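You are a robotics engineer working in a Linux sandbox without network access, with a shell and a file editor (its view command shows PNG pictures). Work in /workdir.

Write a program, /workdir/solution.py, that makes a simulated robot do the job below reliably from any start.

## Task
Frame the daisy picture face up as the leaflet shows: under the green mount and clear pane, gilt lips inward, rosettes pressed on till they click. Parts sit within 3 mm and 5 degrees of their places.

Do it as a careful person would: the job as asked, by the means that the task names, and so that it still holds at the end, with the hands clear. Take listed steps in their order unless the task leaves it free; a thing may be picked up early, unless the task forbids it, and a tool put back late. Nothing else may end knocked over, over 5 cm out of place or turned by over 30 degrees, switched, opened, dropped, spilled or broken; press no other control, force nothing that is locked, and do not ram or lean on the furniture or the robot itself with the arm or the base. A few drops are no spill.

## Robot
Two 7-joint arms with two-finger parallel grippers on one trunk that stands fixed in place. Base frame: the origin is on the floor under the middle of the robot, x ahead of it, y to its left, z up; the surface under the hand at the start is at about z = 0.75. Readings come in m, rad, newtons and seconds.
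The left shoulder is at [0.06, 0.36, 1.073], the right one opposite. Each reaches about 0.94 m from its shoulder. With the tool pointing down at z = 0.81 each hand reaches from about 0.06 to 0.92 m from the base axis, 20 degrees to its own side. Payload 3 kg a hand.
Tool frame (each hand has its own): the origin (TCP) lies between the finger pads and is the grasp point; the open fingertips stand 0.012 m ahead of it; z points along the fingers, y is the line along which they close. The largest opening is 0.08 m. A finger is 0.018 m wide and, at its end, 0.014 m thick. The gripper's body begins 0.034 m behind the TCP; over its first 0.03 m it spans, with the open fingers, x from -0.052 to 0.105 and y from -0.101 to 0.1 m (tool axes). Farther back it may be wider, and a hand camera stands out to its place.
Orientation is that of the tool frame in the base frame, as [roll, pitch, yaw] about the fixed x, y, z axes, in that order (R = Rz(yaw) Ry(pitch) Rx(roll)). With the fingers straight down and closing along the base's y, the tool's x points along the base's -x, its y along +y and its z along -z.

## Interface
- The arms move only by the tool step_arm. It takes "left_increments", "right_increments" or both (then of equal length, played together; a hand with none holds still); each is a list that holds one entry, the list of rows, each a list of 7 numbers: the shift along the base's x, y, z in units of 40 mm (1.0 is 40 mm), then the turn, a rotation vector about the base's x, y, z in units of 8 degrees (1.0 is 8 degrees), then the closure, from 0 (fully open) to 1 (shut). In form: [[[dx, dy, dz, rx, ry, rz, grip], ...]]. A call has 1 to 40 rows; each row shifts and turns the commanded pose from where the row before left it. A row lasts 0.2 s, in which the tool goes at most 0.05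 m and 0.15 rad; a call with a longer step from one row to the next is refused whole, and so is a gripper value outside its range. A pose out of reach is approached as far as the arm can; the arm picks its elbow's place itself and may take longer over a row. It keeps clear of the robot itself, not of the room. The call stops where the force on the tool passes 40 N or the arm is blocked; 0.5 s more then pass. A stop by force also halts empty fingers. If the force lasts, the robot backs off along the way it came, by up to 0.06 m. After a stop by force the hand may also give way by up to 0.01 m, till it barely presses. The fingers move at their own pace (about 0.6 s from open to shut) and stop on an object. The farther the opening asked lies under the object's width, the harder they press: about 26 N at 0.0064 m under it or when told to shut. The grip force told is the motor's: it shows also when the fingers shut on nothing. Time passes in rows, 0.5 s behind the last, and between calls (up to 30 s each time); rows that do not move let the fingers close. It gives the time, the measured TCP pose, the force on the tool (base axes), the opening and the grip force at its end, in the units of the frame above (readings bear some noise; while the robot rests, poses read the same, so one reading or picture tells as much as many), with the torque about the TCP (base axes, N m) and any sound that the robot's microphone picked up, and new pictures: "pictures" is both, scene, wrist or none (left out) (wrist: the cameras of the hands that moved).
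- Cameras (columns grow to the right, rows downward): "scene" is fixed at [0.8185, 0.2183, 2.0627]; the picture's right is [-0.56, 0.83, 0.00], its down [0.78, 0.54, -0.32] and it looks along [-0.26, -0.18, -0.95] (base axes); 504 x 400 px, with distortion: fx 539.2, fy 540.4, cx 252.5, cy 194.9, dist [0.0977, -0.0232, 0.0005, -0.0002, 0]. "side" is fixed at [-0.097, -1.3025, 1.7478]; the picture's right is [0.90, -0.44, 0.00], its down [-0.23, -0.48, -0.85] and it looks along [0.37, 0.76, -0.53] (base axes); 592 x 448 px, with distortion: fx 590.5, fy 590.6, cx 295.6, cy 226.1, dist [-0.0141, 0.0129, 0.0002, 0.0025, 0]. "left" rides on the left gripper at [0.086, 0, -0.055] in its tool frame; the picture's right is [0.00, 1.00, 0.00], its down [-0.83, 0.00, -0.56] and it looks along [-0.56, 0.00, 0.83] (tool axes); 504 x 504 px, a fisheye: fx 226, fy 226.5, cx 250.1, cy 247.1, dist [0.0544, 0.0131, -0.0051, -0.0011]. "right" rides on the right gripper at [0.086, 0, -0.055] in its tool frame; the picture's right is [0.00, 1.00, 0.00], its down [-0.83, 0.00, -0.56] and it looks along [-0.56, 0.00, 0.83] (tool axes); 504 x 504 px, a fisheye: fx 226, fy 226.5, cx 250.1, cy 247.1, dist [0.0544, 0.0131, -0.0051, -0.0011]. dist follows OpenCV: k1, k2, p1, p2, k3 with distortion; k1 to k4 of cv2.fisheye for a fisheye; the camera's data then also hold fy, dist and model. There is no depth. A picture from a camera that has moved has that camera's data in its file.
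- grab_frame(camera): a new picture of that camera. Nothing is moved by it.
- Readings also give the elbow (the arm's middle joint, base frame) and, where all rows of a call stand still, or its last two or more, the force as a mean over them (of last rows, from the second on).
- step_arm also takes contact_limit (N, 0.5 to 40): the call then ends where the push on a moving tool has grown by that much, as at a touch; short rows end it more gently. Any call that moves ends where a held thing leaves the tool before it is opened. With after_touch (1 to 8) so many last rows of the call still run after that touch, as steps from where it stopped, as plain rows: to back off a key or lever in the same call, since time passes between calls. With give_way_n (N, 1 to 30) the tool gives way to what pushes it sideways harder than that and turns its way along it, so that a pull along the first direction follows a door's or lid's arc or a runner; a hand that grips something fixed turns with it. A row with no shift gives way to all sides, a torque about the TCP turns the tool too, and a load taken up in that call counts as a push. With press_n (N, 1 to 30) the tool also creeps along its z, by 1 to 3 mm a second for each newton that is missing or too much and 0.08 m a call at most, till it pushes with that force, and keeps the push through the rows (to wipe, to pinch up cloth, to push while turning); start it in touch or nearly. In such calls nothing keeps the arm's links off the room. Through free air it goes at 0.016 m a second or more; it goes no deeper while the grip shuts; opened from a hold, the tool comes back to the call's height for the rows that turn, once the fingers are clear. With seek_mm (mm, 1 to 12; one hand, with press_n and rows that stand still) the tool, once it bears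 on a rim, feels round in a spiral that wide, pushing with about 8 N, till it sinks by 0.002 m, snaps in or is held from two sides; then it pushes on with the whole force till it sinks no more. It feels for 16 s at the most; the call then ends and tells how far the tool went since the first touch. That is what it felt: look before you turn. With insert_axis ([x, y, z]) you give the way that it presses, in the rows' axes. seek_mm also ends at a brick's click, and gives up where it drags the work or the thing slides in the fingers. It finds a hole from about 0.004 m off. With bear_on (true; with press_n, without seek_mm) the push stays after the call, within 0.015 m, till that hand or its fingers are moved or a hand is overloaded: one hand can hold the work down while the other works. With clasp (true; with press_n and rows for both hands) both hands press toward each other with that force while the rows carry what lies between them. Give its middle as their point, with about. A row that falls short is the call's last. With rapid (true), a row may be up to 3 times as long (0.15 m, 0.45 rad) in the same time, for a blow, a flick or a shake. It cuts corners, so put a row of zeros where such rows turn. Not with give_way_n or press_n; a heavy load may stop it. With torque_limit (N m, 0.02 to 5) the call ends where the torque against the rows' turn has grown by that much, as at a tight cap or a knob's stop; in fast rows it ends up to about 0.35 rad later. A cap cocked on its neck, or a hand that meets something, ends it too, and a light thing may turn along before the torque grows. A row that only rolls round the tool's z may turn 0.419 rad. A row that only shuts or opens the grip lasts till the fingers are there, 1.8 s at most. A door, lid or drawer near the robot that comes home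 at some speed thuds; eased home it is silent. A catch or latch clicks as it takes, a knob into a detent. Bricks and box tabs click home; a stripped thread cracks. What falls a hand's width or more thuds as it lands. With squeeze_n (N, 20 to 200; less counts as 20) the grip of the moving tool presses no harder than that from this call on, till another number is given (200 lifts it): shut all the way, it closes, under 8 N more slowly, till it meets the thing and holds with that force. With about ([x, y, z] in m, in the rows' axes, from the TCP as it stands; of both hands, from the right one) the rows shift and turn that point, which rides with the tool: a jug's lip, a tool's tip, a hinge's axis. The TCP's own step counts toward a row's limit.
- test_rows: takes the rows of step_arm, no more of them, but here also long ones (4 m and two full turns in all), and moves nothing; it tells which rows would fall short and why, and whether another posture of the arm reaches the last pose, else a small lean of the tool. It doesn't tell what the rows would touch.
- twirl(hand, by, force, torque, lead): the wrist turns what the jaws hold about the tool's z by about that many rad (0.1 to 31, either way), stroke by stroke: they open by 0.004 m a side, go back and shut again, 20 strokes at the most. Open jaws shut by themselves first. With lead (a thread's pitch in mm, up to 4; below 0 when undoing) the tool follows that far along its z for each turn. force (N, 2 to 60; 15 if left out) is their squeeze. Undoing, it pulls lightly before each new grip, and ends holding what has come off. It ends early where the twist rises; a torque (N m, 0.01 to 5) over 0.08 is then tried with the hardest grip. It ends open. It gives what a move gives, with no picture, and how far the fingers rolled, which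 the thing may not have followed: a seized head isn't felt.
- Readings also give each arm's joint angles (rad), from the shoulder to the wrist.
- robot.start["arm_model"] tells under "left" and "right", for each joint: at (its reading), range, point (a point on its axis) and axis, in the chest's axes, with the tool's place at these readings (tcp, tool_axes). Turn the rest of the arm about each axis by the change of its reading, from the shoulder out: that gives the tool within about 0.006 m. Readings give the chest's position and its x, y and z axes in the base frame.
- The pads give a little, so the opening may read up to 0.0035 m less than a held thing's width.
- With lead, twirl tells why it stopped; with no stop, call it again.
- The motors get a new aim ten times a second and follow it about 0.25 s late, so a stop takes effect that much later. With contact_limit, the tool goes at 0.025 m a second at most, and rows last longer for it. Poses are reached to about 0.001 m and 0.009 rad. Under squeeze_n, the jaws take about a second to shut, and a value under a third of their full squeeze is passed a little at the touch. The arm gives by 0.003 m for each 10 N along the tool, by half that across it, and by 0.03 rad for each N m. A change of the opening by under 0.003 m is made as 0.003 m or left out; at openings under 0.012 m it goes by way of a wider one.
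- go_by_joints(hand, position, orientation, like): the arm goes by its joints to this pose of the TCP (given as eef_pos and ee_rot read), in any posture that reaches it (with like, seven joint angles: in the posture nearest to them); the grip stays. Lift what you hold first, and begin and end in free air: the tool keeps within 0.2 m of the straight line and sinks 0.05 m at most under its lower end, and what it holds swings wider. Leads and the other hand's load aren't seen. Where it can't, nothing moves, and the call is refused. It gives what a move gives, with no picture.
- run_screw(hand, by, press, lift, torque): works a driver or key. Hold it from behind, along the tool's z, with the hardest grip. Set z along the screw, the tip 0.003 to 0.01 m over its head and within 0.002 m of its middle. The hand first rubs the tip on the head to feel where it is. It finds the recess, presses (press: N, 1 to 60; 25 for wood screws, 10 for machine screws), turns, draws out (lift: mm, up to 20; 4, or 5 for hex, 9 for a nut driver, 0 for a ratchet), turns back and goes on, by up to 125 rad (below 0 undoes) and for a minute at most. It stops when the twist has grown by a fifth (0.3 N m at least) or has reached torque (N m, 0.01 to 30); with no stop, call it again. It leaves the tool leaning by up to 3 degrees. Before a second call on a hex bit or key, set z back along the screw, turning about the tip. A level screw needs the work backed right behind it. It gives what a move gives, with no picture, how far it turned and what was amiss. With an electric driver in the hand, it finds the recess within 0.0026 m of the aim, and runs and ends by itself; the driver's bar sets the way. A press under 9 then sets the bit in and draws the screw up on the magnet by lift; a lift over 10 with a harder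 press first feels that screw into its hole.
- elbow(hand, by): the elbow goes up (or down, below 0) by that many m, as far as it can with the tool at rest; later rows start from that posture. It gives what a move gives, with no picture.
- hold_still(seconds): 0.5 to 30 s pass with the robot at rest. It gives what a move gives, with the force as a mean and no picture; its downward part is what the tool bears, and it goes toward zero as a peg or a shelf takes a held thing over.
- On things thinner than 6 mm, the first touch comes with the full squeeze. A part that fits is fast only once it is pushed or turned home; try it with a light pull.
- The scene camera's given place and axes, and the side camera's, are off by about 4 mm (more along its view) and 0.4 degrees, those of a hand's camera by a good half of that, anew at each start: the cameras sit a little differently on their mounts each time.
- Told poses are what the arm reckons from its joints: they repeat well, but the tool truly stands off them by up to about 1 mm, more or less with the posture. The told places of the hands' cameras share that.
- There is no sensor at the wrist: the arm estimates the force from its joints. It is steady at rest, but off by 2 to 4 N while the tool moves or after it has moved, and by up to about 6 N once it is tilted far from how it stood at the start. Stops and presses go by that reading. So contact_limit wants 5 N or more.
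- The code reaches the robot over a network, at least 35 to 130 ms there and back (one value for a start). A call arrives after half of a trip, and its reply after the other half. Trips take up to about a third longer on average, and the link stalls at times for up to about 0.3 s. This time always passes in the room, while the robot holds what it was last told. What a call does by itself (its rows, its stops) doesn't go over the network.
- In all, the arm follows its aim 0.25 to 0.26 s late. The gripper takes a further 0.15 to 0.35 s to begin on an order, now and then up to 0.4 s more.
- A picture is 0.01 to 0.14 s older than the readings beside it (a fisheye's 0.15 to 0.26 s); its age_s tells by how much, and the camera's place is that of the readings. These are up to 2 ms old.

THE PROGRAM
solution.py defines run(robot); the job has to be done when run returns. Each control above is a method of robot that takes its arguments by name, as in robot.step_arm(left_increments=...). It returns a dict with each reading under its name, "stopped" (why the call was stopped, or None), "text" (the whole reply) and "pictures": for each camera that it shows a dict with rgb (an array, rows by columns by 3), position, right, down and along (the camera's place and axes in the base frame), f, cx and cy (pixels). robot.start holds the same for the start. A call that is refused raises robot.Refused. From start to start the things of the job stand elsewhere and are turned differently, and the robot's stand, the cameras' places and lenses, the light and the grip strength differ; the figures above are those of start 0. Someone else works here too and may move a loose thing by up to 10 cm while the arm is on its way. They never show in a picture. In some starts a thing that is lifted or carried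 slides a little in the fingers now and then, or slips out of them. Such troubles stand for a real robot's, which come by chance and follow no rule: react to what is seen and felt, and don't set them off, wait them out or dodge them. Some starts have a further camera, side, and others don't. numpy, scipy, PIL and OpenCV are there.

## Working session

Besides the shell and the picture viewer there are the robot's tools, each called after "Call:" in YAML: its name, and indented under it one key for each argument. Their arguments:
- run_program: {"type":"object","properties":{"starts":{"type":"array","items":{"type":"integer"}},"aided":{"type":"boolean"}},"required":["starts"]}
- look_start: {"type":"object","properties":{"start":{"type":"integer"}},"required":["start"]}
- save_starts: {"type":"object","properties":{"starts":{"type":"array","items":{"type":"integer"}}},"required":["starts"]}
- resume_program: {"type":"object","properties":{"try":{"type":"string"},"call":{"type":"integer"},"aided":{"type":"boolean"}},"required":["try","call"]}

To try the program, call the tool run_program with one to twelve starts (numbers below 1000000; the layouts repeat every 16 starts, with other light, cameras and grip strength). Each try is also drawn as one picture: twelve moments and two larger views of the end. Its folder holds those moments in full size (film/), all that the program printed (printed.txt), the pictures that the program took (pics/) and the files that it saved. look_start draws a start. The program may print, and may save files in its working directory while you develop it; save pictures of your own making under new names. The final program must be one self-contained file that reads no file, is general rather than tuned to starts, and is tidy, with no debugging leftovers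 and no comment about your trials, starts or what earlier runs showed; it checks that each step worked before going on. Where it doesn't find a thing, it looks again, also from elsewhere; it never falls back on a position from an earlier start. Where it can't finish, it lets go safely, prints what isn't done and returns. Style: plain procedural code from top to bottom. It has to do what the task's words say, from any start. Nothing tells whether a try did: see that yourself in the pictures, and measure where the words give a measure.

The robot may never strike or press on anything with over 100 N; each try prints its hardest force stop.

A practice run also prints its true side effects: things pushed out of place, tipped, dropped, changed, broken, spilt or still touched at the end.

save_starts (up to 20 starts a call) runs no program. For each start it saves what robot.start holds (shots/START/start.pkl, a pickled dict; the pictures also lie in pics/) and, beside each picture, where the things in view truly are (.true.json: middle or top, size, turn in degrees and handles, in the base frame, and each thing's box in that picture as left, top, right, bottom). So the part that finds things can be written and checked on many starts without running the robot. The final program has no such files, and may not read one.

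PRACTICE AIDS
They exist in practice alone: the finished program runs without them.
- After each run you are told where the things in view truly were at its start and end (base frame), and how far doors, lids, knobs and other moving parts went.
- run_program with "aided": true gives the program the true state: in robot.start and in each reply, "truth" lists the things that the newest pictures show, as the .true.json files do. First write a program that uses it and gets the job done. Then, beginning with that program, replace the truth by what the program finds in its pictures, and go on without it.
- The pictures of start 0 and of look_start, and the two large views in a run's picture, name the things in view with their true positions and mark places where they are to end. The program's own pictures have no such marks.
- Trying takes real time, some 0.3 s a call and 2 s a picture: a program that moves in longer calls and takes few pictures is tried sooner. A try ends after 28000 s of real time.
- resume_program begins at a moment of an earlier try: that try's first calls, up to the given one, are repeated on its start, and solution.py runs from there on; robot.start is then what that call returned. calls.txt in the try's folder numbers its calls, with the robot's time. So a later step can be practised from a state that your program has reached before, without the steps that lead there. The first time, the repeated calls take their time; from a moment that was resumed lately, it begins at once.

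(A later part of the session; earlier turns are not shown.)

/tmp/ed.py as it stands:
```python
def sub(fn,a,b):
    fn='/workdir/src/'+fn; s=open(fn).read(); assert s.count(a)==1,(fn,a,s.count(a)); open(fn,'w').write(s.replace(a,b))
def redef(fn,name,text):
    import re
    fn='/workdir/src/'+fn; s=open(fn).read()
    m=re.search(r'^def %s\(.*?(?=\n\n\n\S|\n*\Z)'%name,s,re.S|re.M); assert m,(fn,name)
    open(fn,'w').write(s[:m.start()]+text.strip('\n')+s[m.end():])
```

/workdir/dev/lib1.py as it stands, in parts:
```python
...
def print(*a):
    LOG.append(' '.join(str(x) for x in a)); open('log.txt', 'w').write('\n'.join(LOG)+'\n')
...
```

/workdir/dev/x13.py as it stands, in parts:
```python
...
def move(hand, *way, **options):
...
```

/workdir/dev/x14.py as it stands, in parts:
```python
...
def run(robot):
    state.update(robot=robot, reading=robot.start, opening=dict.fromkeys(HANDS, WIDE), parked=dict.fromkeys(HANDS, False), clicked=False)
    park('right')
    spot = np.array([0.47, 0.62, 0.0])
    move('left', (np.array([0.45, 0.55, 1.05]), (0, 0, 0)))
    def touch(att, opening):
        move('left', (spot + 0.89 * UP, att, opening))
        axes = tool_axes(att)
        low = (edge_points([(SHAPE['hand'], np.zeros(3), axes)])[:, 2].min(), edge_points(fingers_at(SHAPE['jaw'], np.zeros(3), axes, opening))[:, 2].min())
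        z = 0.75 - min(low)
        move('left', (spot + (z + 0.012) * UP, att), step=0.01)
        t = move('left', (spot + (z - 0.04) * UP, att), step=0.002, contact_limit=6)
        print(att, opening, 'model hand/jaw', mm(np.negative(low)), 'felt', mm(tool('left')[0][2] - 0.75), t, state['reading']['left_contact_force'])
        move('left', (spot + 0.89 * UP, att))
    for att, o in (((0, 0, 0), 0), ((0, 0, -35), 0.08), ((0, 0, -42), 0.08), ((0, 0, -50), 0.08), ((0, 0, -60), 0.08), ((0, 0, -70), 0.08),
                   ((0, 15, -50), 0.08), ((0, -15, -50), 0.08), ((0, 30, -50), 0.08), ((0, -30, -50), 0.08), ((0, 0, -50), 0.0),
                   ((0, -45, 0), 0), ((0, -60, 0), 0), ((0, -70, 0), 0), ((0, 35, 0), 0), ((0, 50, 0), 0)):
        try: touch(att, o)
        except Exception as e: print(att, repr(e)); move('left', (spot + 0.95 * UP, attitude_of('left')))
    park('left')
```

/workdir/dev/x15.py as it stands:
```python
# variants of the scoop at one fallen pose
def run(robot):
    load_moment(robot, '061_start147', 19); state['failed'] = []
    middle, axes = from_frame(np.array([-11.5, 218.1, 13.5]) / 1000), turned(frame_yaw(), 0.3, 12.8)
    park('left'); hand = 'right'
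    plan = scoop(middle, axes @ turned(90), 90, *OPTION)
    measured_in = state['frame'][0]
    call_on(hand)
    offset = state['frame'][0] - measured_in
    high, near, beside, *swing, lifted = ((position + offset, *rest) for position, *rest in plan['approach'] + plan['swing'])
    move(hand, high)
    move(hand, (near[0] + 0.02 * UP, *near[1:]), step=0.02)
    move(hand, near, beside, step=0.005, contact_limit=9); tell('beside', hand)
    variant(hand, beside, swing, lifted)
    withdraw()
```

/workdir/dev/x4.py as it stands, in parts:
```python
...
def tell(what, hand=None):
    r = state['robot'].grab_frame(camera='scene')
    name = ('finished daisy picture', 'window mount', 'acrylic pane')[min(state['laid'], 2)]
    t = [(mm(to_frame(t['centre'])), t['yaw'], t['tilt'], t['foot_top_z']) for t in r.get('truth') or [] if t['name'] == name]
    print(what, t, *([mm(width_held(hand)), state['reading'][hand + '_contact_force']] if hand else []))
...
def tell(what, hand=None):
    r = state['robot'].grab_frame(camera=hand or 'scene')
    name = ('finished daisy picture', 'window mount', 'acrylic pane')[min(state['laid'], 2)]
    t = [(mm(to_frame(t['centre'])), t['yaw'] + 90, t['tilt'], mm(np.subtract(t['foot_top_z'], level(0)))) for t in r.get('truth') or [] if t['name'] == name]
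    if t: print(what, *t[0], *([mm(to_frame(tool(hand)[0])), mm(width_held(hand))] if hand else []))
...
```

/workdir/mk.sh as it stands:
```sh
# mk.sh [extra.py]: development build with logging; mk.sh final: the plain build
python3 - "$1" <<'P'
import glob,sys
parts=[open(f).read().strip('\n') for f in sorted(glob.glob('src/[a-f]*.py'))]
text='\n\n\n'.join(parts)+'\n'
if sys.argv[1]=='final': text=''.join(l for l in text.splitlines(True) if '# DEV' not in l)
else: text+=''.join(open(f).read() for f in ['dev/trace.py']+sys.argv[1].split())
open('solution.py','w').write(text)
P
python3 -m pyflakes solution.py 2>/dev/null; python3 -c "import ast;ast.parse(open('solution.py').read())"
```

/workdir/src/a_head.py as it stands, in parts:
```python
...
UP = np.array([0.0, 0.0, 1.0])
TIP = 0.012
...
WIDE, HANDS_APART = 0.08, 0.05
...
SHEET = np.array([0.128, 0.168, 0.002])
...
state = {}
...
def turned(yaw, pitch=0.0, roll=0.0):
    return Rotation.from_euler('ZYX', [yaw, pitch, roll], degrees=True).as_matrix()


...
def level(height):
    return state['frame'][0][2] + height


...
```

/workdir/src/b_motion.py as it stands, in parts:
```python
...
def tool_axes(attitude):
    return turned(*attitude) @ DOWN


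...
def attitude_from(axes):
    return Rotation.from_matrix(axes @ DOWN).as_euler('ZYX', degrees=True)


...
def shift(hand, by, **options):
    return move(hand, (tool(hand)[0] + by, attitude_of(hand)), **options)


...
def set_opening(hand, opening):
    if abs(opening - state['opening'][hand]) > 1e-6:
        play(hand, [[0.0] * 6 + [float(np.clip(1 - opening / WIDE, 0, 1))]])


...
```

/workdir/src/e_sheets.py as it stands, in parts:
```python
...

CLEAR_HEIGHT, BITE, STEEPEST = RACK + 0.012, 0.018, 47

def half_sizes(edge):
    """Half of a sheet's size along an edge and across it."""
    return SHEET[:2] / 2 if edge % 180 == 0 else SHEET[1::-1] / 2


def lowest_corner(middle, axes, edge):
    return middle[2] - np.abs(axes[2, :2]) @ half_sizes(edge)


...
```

```bash
cd /workdir && cat > dev/v.py <<'E'
OPTION = (0.025, 1, 46, 0.012)
def variant(hand, beside, swing, lifted):
    shift(hand, 0.018 * UP, step=0.009); tell('  up', hand)
    for k in range(3):
        state['reading'] = state['robot'].hold_still(seconds=3); tell('  wait', hand)
    shift(hand, 0.012 * UP, step=0.012); tell('  up', hand)
    shift(hand, 0.012 * UP, step=0.012); tell('  up', hand)
E
sh mk.sh "dev/x4.py dev/x15.py dev/v.py"
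```

```text
(no output)
```

Call:
resume_program:
  try: "061_start147"
  call: 106
  aided: true

```text
start 147: the program ran to its end; ended at 227 s after 19 calls; force stops 0; side effects: none; picture: runs/066_start147/film.png
truly, at the start (base frame, m): frame back middle [0.525, 0.07, 0.775], turned -90.0 degrees; finished daisy picture middle [0.515, 0.268, 0.851], turned 90.0 degrees; window mount middle [0.515, 0.324, 0.851], turned -90.0 degrees; acrylic pane middle [0.515, 0.368, 0.851], turned 90.0 degrees; long frame rail middle [0.628, -0.239, 0.769], turned 20.0 degrees; long frame rail middle [0.525, -0.165, 0.769], turned -90.0 degrees; short frame rail middle [0.457, -0.152, 0.769], turned -124.0 degrees; short frame rail middle [0.361, -0.208, 0.769], turned 107.0 degrees; corner rosette middle [0.396, 0.233, 0.768], turned 26.0 degrees; corner rosette middle [0.384, -0.022, 0.768], turned -180.0 degrees; corner rosette middle [0.464, -0.067, 0.768], turned 86.0 degrees; corner rosette middle [0.347, -0.114, 0.763], turned -151.0 degrees; leaflet middle [0.772, 0.07, 0.895], turned -90.0 degrees; framing drawing board middle [0.615, 0.07, 0.773], turned -90.0 degrees
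truly, at the end (base frame, m): frame back middle [0.526, 0.069, 0.775], turned -90.0 degrees; finished daisy picture middle [0.526, 0.068, 0.769], turned -90.0 degrees; window mount middle [0.516, 0.286, 0.782], turned -91.0 degrees; acrylic pane middle [0.515, 0.373, 0.851], turned -90.0 degrees; long frame rail middle [0.628, -0.239, 0.769], turned 20.0 degrees; long frame rail middle [0.525, -0.165, 0.769], turned -90.0 degrees; short frame rail middle [0.457, -0.152, 0.769], turned -124.0 degrees; short frame rail middle [0.361, -0.208, 0.769], turned 107.0 degrees; corner rosette middle [0.396, 0.233, 0.768], turned 26.0 degrees; corner rosette middle [0.384, -0.022, 0.768], turned -180.0 degrees; corner rosette middle [0.464, -0.067, 0.768], turned 86.0 degrees; corner rosette middle [0.347, -0.114, 0.763], turned -151.0 degrees; daisy card set middle [0.64, -0.607, 0.759], turned -93.0 degrees; teal gift box left front ear middle [0.659, -0.71, 0.751], turned to 0.0 degrees (shut 90.0, open 0.0); red paint tin middle [0.74, -0.607, 0.76], turned -87.0 degrees
truly, parts that move: teal gift box left front ear turns from 90 (shut) to 0 (open) degrees: 0 at the start, 0 to 0 on the way, 0 at the end
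beside [-11.3, 217.8, 13.3] 0.0 13 [-6.7, 32.3] [-48.9, 236.7, 41.5] 80.2
  up [-9.3, 216.8, 17.3] -1.0 13 [-6.7, 41.3] [-49.6, 236.9, 59.5] 80.2
  wait [-8.3, 216.8, 17.3] -1.0 13 [-6.7, 40.3] [-48.9, 236.5, 59.9] 80.2
  wait [-8.3, 217.8, 17.3] 0.0 13 [-6.7, 40.3] [-48.9, 236.5, 59.9] 80.2
  wait [-8.3, 217.8, 17.3] 0.0 13 [-6.7, 40.3] [-48.9, 236.5, 59.9] 80.2
  up [-9.3, 216.8, 13.3] -1.0 13 [-6.7, 32.3] [-49.5, 237.0, 72.0] 80.2
  up [-9.3, 216.8, 13.3] -1.0 13 [-6.7, 32.3] [-48.6, 236.8, 84.1] 80.2
```

```bash
cd /workdir && python3 - <<'E'
exec(open('/tmp/ed.py').read())
redef('e_sheets.py','scoop','''
def scoop(middle, axes, edge, offset, facing, angle, bite, last_angle):
    """A way to take a fallen sheet by an edge with fingers that stand steeper than the sheet by an angle.

    The lower finger raises the edge, and leans over to a last angle as it gains room. When the sheet has
    swung into line with the fingers, they shut.
    """
    across = half_sizes(edge)[1]
    foot = middle + axes @ [offset, -across, 0]

    def bearing(share, opening=None, short=0.0):
        swung = share * last_angle
        leaning = max(angle - 1.3 * swung, last_angle)
        opening = opening or min(WIDE, 0.012 + 0.002 * (leaning - swung))
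        rim, hand_axes = foot + (2 * across - 0.001) * axes @ turned(0, 0, swung)[:, 1], axes @ tool_axes((0, 0, leaning - 90))
        position = rim + hand_axes @ [0, short - opening / 2, np.interp(share, (0.5, 1), (bite, BITE)) - TIP]
        return position, attitude_from(hand_axes * (facing, facing, 1)), opening

    own = (tool_axes((0, 0, -90)) * (facing, facing, 1)).T
    held = own @ [-offset, BITE - TIP - across, 0], own
    beside, (shut, attitude, _) = bearing(0, short=0.005), bearing(1, SHEET[2])
    hung, drawn_back = tool_axes(attitude), beside[0] - 0.05 * tool_axes(beside[1])[:, 2]
    rise = max(level(CLEAR_HEIGHT) - lowest_corner(shut + hung @ held[0], hung @ own, edge), 0.005)
    approach = [(point, *beside[1:]) for point in (np.array([*drawn_back[:2], level(0.29)]), drawn_back, beside[0])]
    swing = [bearing(share) for share in np.linspace(0, 1, 7)] + [(shut + rise * UP, attitude, SHEET[2])]
    return {'held': held, 'approach': approach, 'swing': swing}
''')
E
cat > dev/v.py <<'E'
OPTION = (0.025, 1, 48, 0.018, 32)
def variant(hand, beside, swing, lifted):
    for w in swing: move(hand, w, step=0.002, turn=1); tell('  swing', hand)
    set_opening(hand, 0); tell('  shut', hand)
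    move(hand, lifted[:2], step=0.004); tell('  lifted', hand)
E
sh mk.sh "dev/x4.py dev/x15.py dev/v.py"
```

```text
(no output)
```

Call:
resume_program:
  try: "061_start147"
  call: 106
  aided: true

```text
start 147: the program ran to its end; ended at 230 s after 25 calls; force stops 0; side effects: none; picture: runs/067_start147/film.png
truly, at the start (base frame, m): frame back middle [0.525, 0.07, 0.775], turned -90.0 degrees; finished daisy picture middle [0.515, 0.268, 0.851], turned 90.0 degrees; window mount middle [0.515, 0.324, 0.851], turned -90.0 degrees; acrylic pane middle [0.515, 0.368, 0.851], turned 90.0 degrees; long frame rail middle [0.628, -0.239, 0.769], turned 20.0 degrees; long frame rail middle [0.525, -0.165, 0.769], turned -90.0 degrees; short frame rail middle [0.457, -0.152, 0.769], turned -124.0 degrees; short frame rail middle [0.361, -0.208, 0.769], turned 107.0 degrees; corner rosette middle [0.396, 0.233, 0.768], turned 26.0 degrees; corner rosette middle [0.384, -0.022, 0.768], turned -180.0 degrees; corner rosette middle [0.464, -0.067, 0.768], turned 86.0 degrees; corner rosette middle [0.347, -0.114, 0.763], turned -151.0 degrees; leaflet middle [0.772, 0.07, 0.895], turned -90.0 degrees; framing drawing board middle [0.615, 0.07, 0.773], turned -90.0 degrees
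truly, at the end (base frame, m): frame back middle [0.526, 0.069, 0.775], turned -90.0 degrees; finished daisy picture middle [0.527, 0.069, 0.769], turned -90.0 degrees; window mount middle [0.53, 0.273, 0.79], turned -100.0 degrees; acrylic pane middle [0.516, 0.373, 0.851], turned -90.0 degrees; long frame rail middle [0.628, -0.239, 0.769], turned 20.0 degrees; long frame rail middle [0.525, -0.165, 0.769], turned -90.0 degrees; short frame rail middle [0.457, -0.152, 0.769], turned -124.0 degrees; short frame rail middle [0.361, -0.208, 0.769], turned 107.0 degrees; corner rosette middle [0.397, 0.233, 0.768], turned 26.0 degrees; corner rosette middle [0.384, -0.022, 0.768], turned -180.0 degrees; corner rosette middle [0.464, -0.067, 0.768], turned 86.0 degrees; corner rosette middle [0.347, -0.114, 0.763], turned -152.0 degrees; daisy card set middle [0.64, -0.607, 0.759], turned -93.0 degrees; teal gift box left front ear middle [0.659, -0.71, 0.751], turned to 0.0 degrees (shut 90.0, open 0.0)
truly, parts that move: teal gift box left front ear turns from 90 (shut) to 0 (open) degrees: 0 at the start, 0 to 0 on the way, 0 at the end
beside [-11.3, 218.8, 13.3] 0.0 13 [-6.7, 32.3] [-46.0, 238.4, 39.7] 80.2
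  swing [-10.3, 217.8, 13.3] 0.0 13 [-6.7, 32.3] [-41.7, 236.8, 40.7] 80.2
  swing [-7.3, 216.8, 17.3] -1.0 13 [-6.7, 41.3] [-43.6, 234.6, 55.6] 80.2
  swing [-3.3, 204.8, 21.3] -9.0 15 [-6.7, 49.3] [-50.2, 231.8, 62.5] 59.3
  swing [1.7, 202.8, 24.3] -9.0 18 [-6.7, 55.3] [-52.9, 230.8, 68.2] 44.1
  swing [4.7, 203.8, 21.3] -10.0 15 [-6.7, 48.3] [-52.4, 230.0, 75.7] 33.1
  swing [4.7, 203.8, 21.3] -10.0 15 [-6.7, 48.3] [-49.8, 228.1, 81.4] 22.0
  swing [4.7, 203.8, 21.3] -10.0 15 [-6.7, 48.3] [-47.4, 227.2, 86.0] 12.2
  shut [4.7, 203.8, 21.3] -10.0 15 [-6.7, 48.3] [-46.7, 226.9, 85.9] 0.0
  lifted [4.7, 203.8, 21.3] -10.0 15 [-6.7, 48.3] [-50.1, 228.4, 126.7] 0.0
```

```bash
cd /workdir && python3 - <<'E'
exec(open('/tmp/ed.py').read())
sub('e_sheets.py',"np.interp(share, (0.5, 1), (bite, BITE)) - TIP]","np.interp(share, (0.15, 0.5, 1), (bite, 0.032, 0.026)) - TIP]")
sub('e_sheets.py',"RACK + 0.012, 0.018, 47","RACK + 0.012, 0.02, 50")
E
cat > dev/v.py <<'E'
OPTION = (0.025, 1, 48, 0.018, 32)
def variant(hand, beside, swing, lifted):
    move(hand, swing[0], step=0.002)
    move(hand, *swing[1:4], step=0.003, turn=1.5); tell('  swing', hand)
    move(hand, *swing[4:], step=0.003, turn=1.5); tell('  swing', hand)
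    set_opening(hand, 0); tell('  shut', hand)
    move(hand, lifted[:2], step=0.004); tell('  lifted', hand)
    state['opening'][hand] = 0.001
E
sh mk.sh "dev/x4.py dev/x15.py dev/v.py"
```

```text
(no output)
```

Call:
resume_program:
  try: "061_start147"
  call: 106
  aided: true

```text
start 147: the program ran to its end; ended at 224 s after 16 calls; force stops 0; side effects: none; picture: runs/068_start147/film.png
truly, at the start (base frame, m): frame back middle [0.525, 0.07, 0.775], turned -90.0 degrees; finished daisy picture middle [0.515, 0.268, 0.851], turned 90.0 degrees; window mount middle [0.515, 0.324, 0.851], turned -90.0 degrees; acrylic pane middle [0.515, 0.368, 0.851], turned 90.0 degrees; long frame rail middle [0.628, -0.239, 0.769], turned 20.0 degrees; long frame rail middle [0.525, -0.165, 0.769], turned -90.0 degrees; short frame rail middle [0.457, -0.152, 0.769], turned -124.0 degrees; short frame rail middle [0.361, -0.208, 0.769], turned 107.0 degrees; corner rosette middle [0.396, 0.233, 0.768], turned 26.0 degrees; corner rosette middle [0.384, -0.022, 0.768], turned -180.0 degrees; corner rosette middle [0.464, -0.067, 0.768], turned 86.0 degrees; corner rosette middle [0.347, -0.114, 0.763], turned -151.0 degrees; leaflet middle [0.772, 0.07, 0.895], turned -90.0 degrees; framing drawing board middle [0.615, 0.07, 0.773], turned -90.0 degrees
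truly, at the end (base frame, m): frame back middle [0.529, 0.07, 0.775], turned -90.0 degrees; finished daisy picture middle [0.53, 0.069, 0.769], turned -90.0 degrees; window mount middle [0.556, 0.274, 0.786], turned -106.0 degrees; acrylic pane middle [0.521, 0.374, 0.851], turned -90.0 degrees; long frame rail middle [0.629, -0.239, 0.769], turned 20.0 degrees; long frame rail middle [0.527, -0.164, 0.769], turned -90.0 degrees; short frame rail middle [0.459, -0.151, 0.769], turned -125.0 degrees; short frame rail middle [0.363, -0.206, 0.769], turned 107.0 degrees; corner rosette middle [0.401, 0.235, 0.768], turned 25.0 degrees; corner rosette middle [0.387, -0.02, 0.768], turned 180.0 degrees; corner rosette middle [0.467, -0.066, 0.768], turned 86.0 degrees; corner rosette middle [0.347, -0.114, 0.763], turned -153.0 degrees; daisy card set middle [0.64, -0.607, 0.759], turned -93.0 degrees; teal gift box left front ear middle [0.659, -0.71, 0.751], turned to 0.0 degrees (shut 90.0, open 0.0); red paint tin middle [0.74, -0.607, 0.76], turned -87.0 degrees
truly, parts that move: teal gift box left front ear turns from 90 (shut) to 0 (open) degrees: 0 at the start, 0 to 0 on the way, 0 at the end
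beside [-11.3, 218.8, 13.3] 0.0 13 [-6.7, 32.3] [-45.5, 237.6, 39.5] 79.8
  swing [4.7, 208.8, 24.3] -7.0 17 [-6.7, 54.3] [-43.0, 234.5, 62.0] 44.1
  swing [30.7, 204.8, 17.3] -16.0 14 [-6.7, 41.3] [-38.2, 226.8, 81.0] 12.2
  shut [30.7, 204.8, 17.3] -16.0 14 [-6.7, 41.3] [-38.0, 226.8, 82.2] 0.0
  lifted [30.7, 204.8, 17.3] -16.0 14 [-6.7, 41.3] [-41.7, 229.4, 125.5] 0.0
```

```bash
cd /workdir && python3 - <<'E'
s=open('dev/x14.py').read()
import re
a=s.index("    for att, o in ("); b=s.index("        try: touch")
s=s[:a]+"    for att, o in (((90, 62, 0), 0), ((90, 72, 0), 0), ((90, 82, 0), 0), ((90, 72, 15), 0), ((90, -35, 0), 0), ((90, -40, 0), 0)):\n"+s[b:]
s=s.replace("spot = np.array([0.47, 0.62, 0.0])","spot = np.array([0.5, 0.62, 0.0])").replace("(90,","(-90,",4)
open('dev/x14.py','w').write(s)
E
sh mk.sh dev/x14.py; python3 -c "
exec(open('dev/vt.py').read()); print(tool_axes((-90,62,0))[:,2], tool_axes((90,-35,0))[:,2])"; grep -n "GROUND" src/*.py | head -3; grep -n "slide(" src/*.py
```

```text
[-0.          0.88294759 -0.46947156] [ 0.          0.57357644 -0.81915204]
src/c2_find.py:4:GROUND = ('board', 'cleats', 'pins', 'notched blocks', 'rack')
src/c2_find.py:180:    ground = stack + SHAPE['back'][:1] + SHAPE['back'][5:] + [solid for name in GROUND for solid in SHAPE[name]]
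src/b_motion.py:193:def slide(hand, top, path, yaw, opening, step=0.003):
src/e_sheets.py:290:        slide(plan['hand'], *plan['slide'])
src/f_job.py:92:    slide(plan['hand'], grasp['position'] - TIP * UP, plan['path'], grasp['yaw'], plan['opening'], plan['step'])
```

```bash
cd /workdir && sed -i 's/(-90, \([678]\)/(+90, \1/g; s/(90, -/(-90, -/g' dev/x14.py && grep -n "for att" dev/x14.py && sed -i 's/0.5, 0.62, 0.0/0.48, 0.52, 0.0/' dev/x14.py && sh mk.sh dev/x14.py
```

```text
16:    for att, o in (((+90, 62, 0), 0), ((+90, 72, 0), 0), ((+90, 82, 0), 0), ((+90, 72, 15), 0), ((-90, -35, 0), 0), ((-90, -40, 0), 0)):
```

Call:
run_program:
  starts: [147]
  aided: true

```text
start 147: the program ran to its end; ended at 69 s after 29 calls; force stops 0; side effects: none; picture: runs/069_start147/film.png
truly, at the start (base frame, m): frame back middle [0.525, 0.07, 0.775], turned -90.0 degrees; finished daisy picture middle [0.515, 0.268, 0.851], turned 90.0 degrees; window mount middle [0.515, 0.324, 0.851], turned -90.0 degrees; acrylic pane middle [0.515, 0.368, 0.851], turned 90.0 degrees; long frame rail middle [0.628, -0.239, 0.769], turned 20.0 degrees; long frame rail middle [0.525, -0.165, 0.769], turned -90.0 degrees; short frame rail middle [0.457, -0.152, 0.769], turned -124.0 degrees; short frame rail middle [0.361, -0.208, 0.769], turned 107.0 degrees; corner rosette middle [0.396, 0.233, 0.768], turned 26.0 degrees; corner rosette middle [0.384, -0.022, 0.768], turned -180.0 degrees; corner rosette middle [0.464, -0.067, 0.768], turned 86.0 degrees; corner rosette middle [0.347, -0.114, 0.763], turned -151.0 degrees; leaflet middle [0.772, 0.07, 0.895], turned -90.0 degrees; framing drawing board middle [0.615, 0.07, 0.773], turned -90.0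 degrees
truly, at the end (base frame, m): frame back middle [0.525, 0.07, 0.775], turned -90.0 degrees; finished daisy picture middle [0.515, 0.268, 0.851], turned 90.0 degrees; window mount middle [0.515, 0.324, 0.851], turned -90.0 degrees; acrylic pane middle [0.515, 0.368, 0.851], turned 90.0 degrees; long frame rail middle [0.628, -0.239, 0.769], turned 20.0 degrees; long frame rail middle [0.525, -0.165, 0.769], turned -90.0 degrees; short frame rail middle [0.457, -0.152, 0.769], turned -124.0 degrees; short frame rail middle [0.361, -0.208, 0.769], turned 107.0 degrees; corner rosette middle [0.396, 0.233, 0.768], turned 26.0 degrees; corner rosette middle [0.384, -0.022, 0.768], turned -180.0 degrees; corner rosette middle [0.464, -0.067, 0.768], turned 86.0 degrees; corner rosette middle [0.347, -0.114, 0.763], turned -151.0 degrees; daisy card set middle [0.64, -0.607, 0.759], turned -93.0 degrees; teal gift box left front ear middle [0.659, -0.71, 0.751], turned to 0.0 degrees (shut 90.0, open 0.0)
truly, parts that move: teal gift box left front ear turns from 90 (shut) to 0 (open) degrees: 0 at the start, 0 to 0 on the way, 0 at the end
(90, 62, 0) 0 model hand/jaw [30.0, 14.5] felt 24.9 True [0.1, -2.2, -0.6]
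(90, 72, 0) 0 model hand/jaw [38.9, 13.2] felt 36.0 True [2.8, -1.9, 0.1]
(90, 82, 0) 0 model hand/jaw [46.8, 11.6] felt 45.2 True [2.3, -1.3, 1.9]
(90, 72, 15) 0 model hand/jaw [47.3, 14.2] felt 37.2 True [2.1, -2.1, 1.2]
(-90, -35, 0) 0 model hand/jaw [32.4, 15.6] felt 15.2 True [-0.2, 0.3, 0.2]
(-90, -40, 0) 0 model hand/jaw [41.4, 15.6] felt 23.3 True [0.9, -2.4, -1.6]
```

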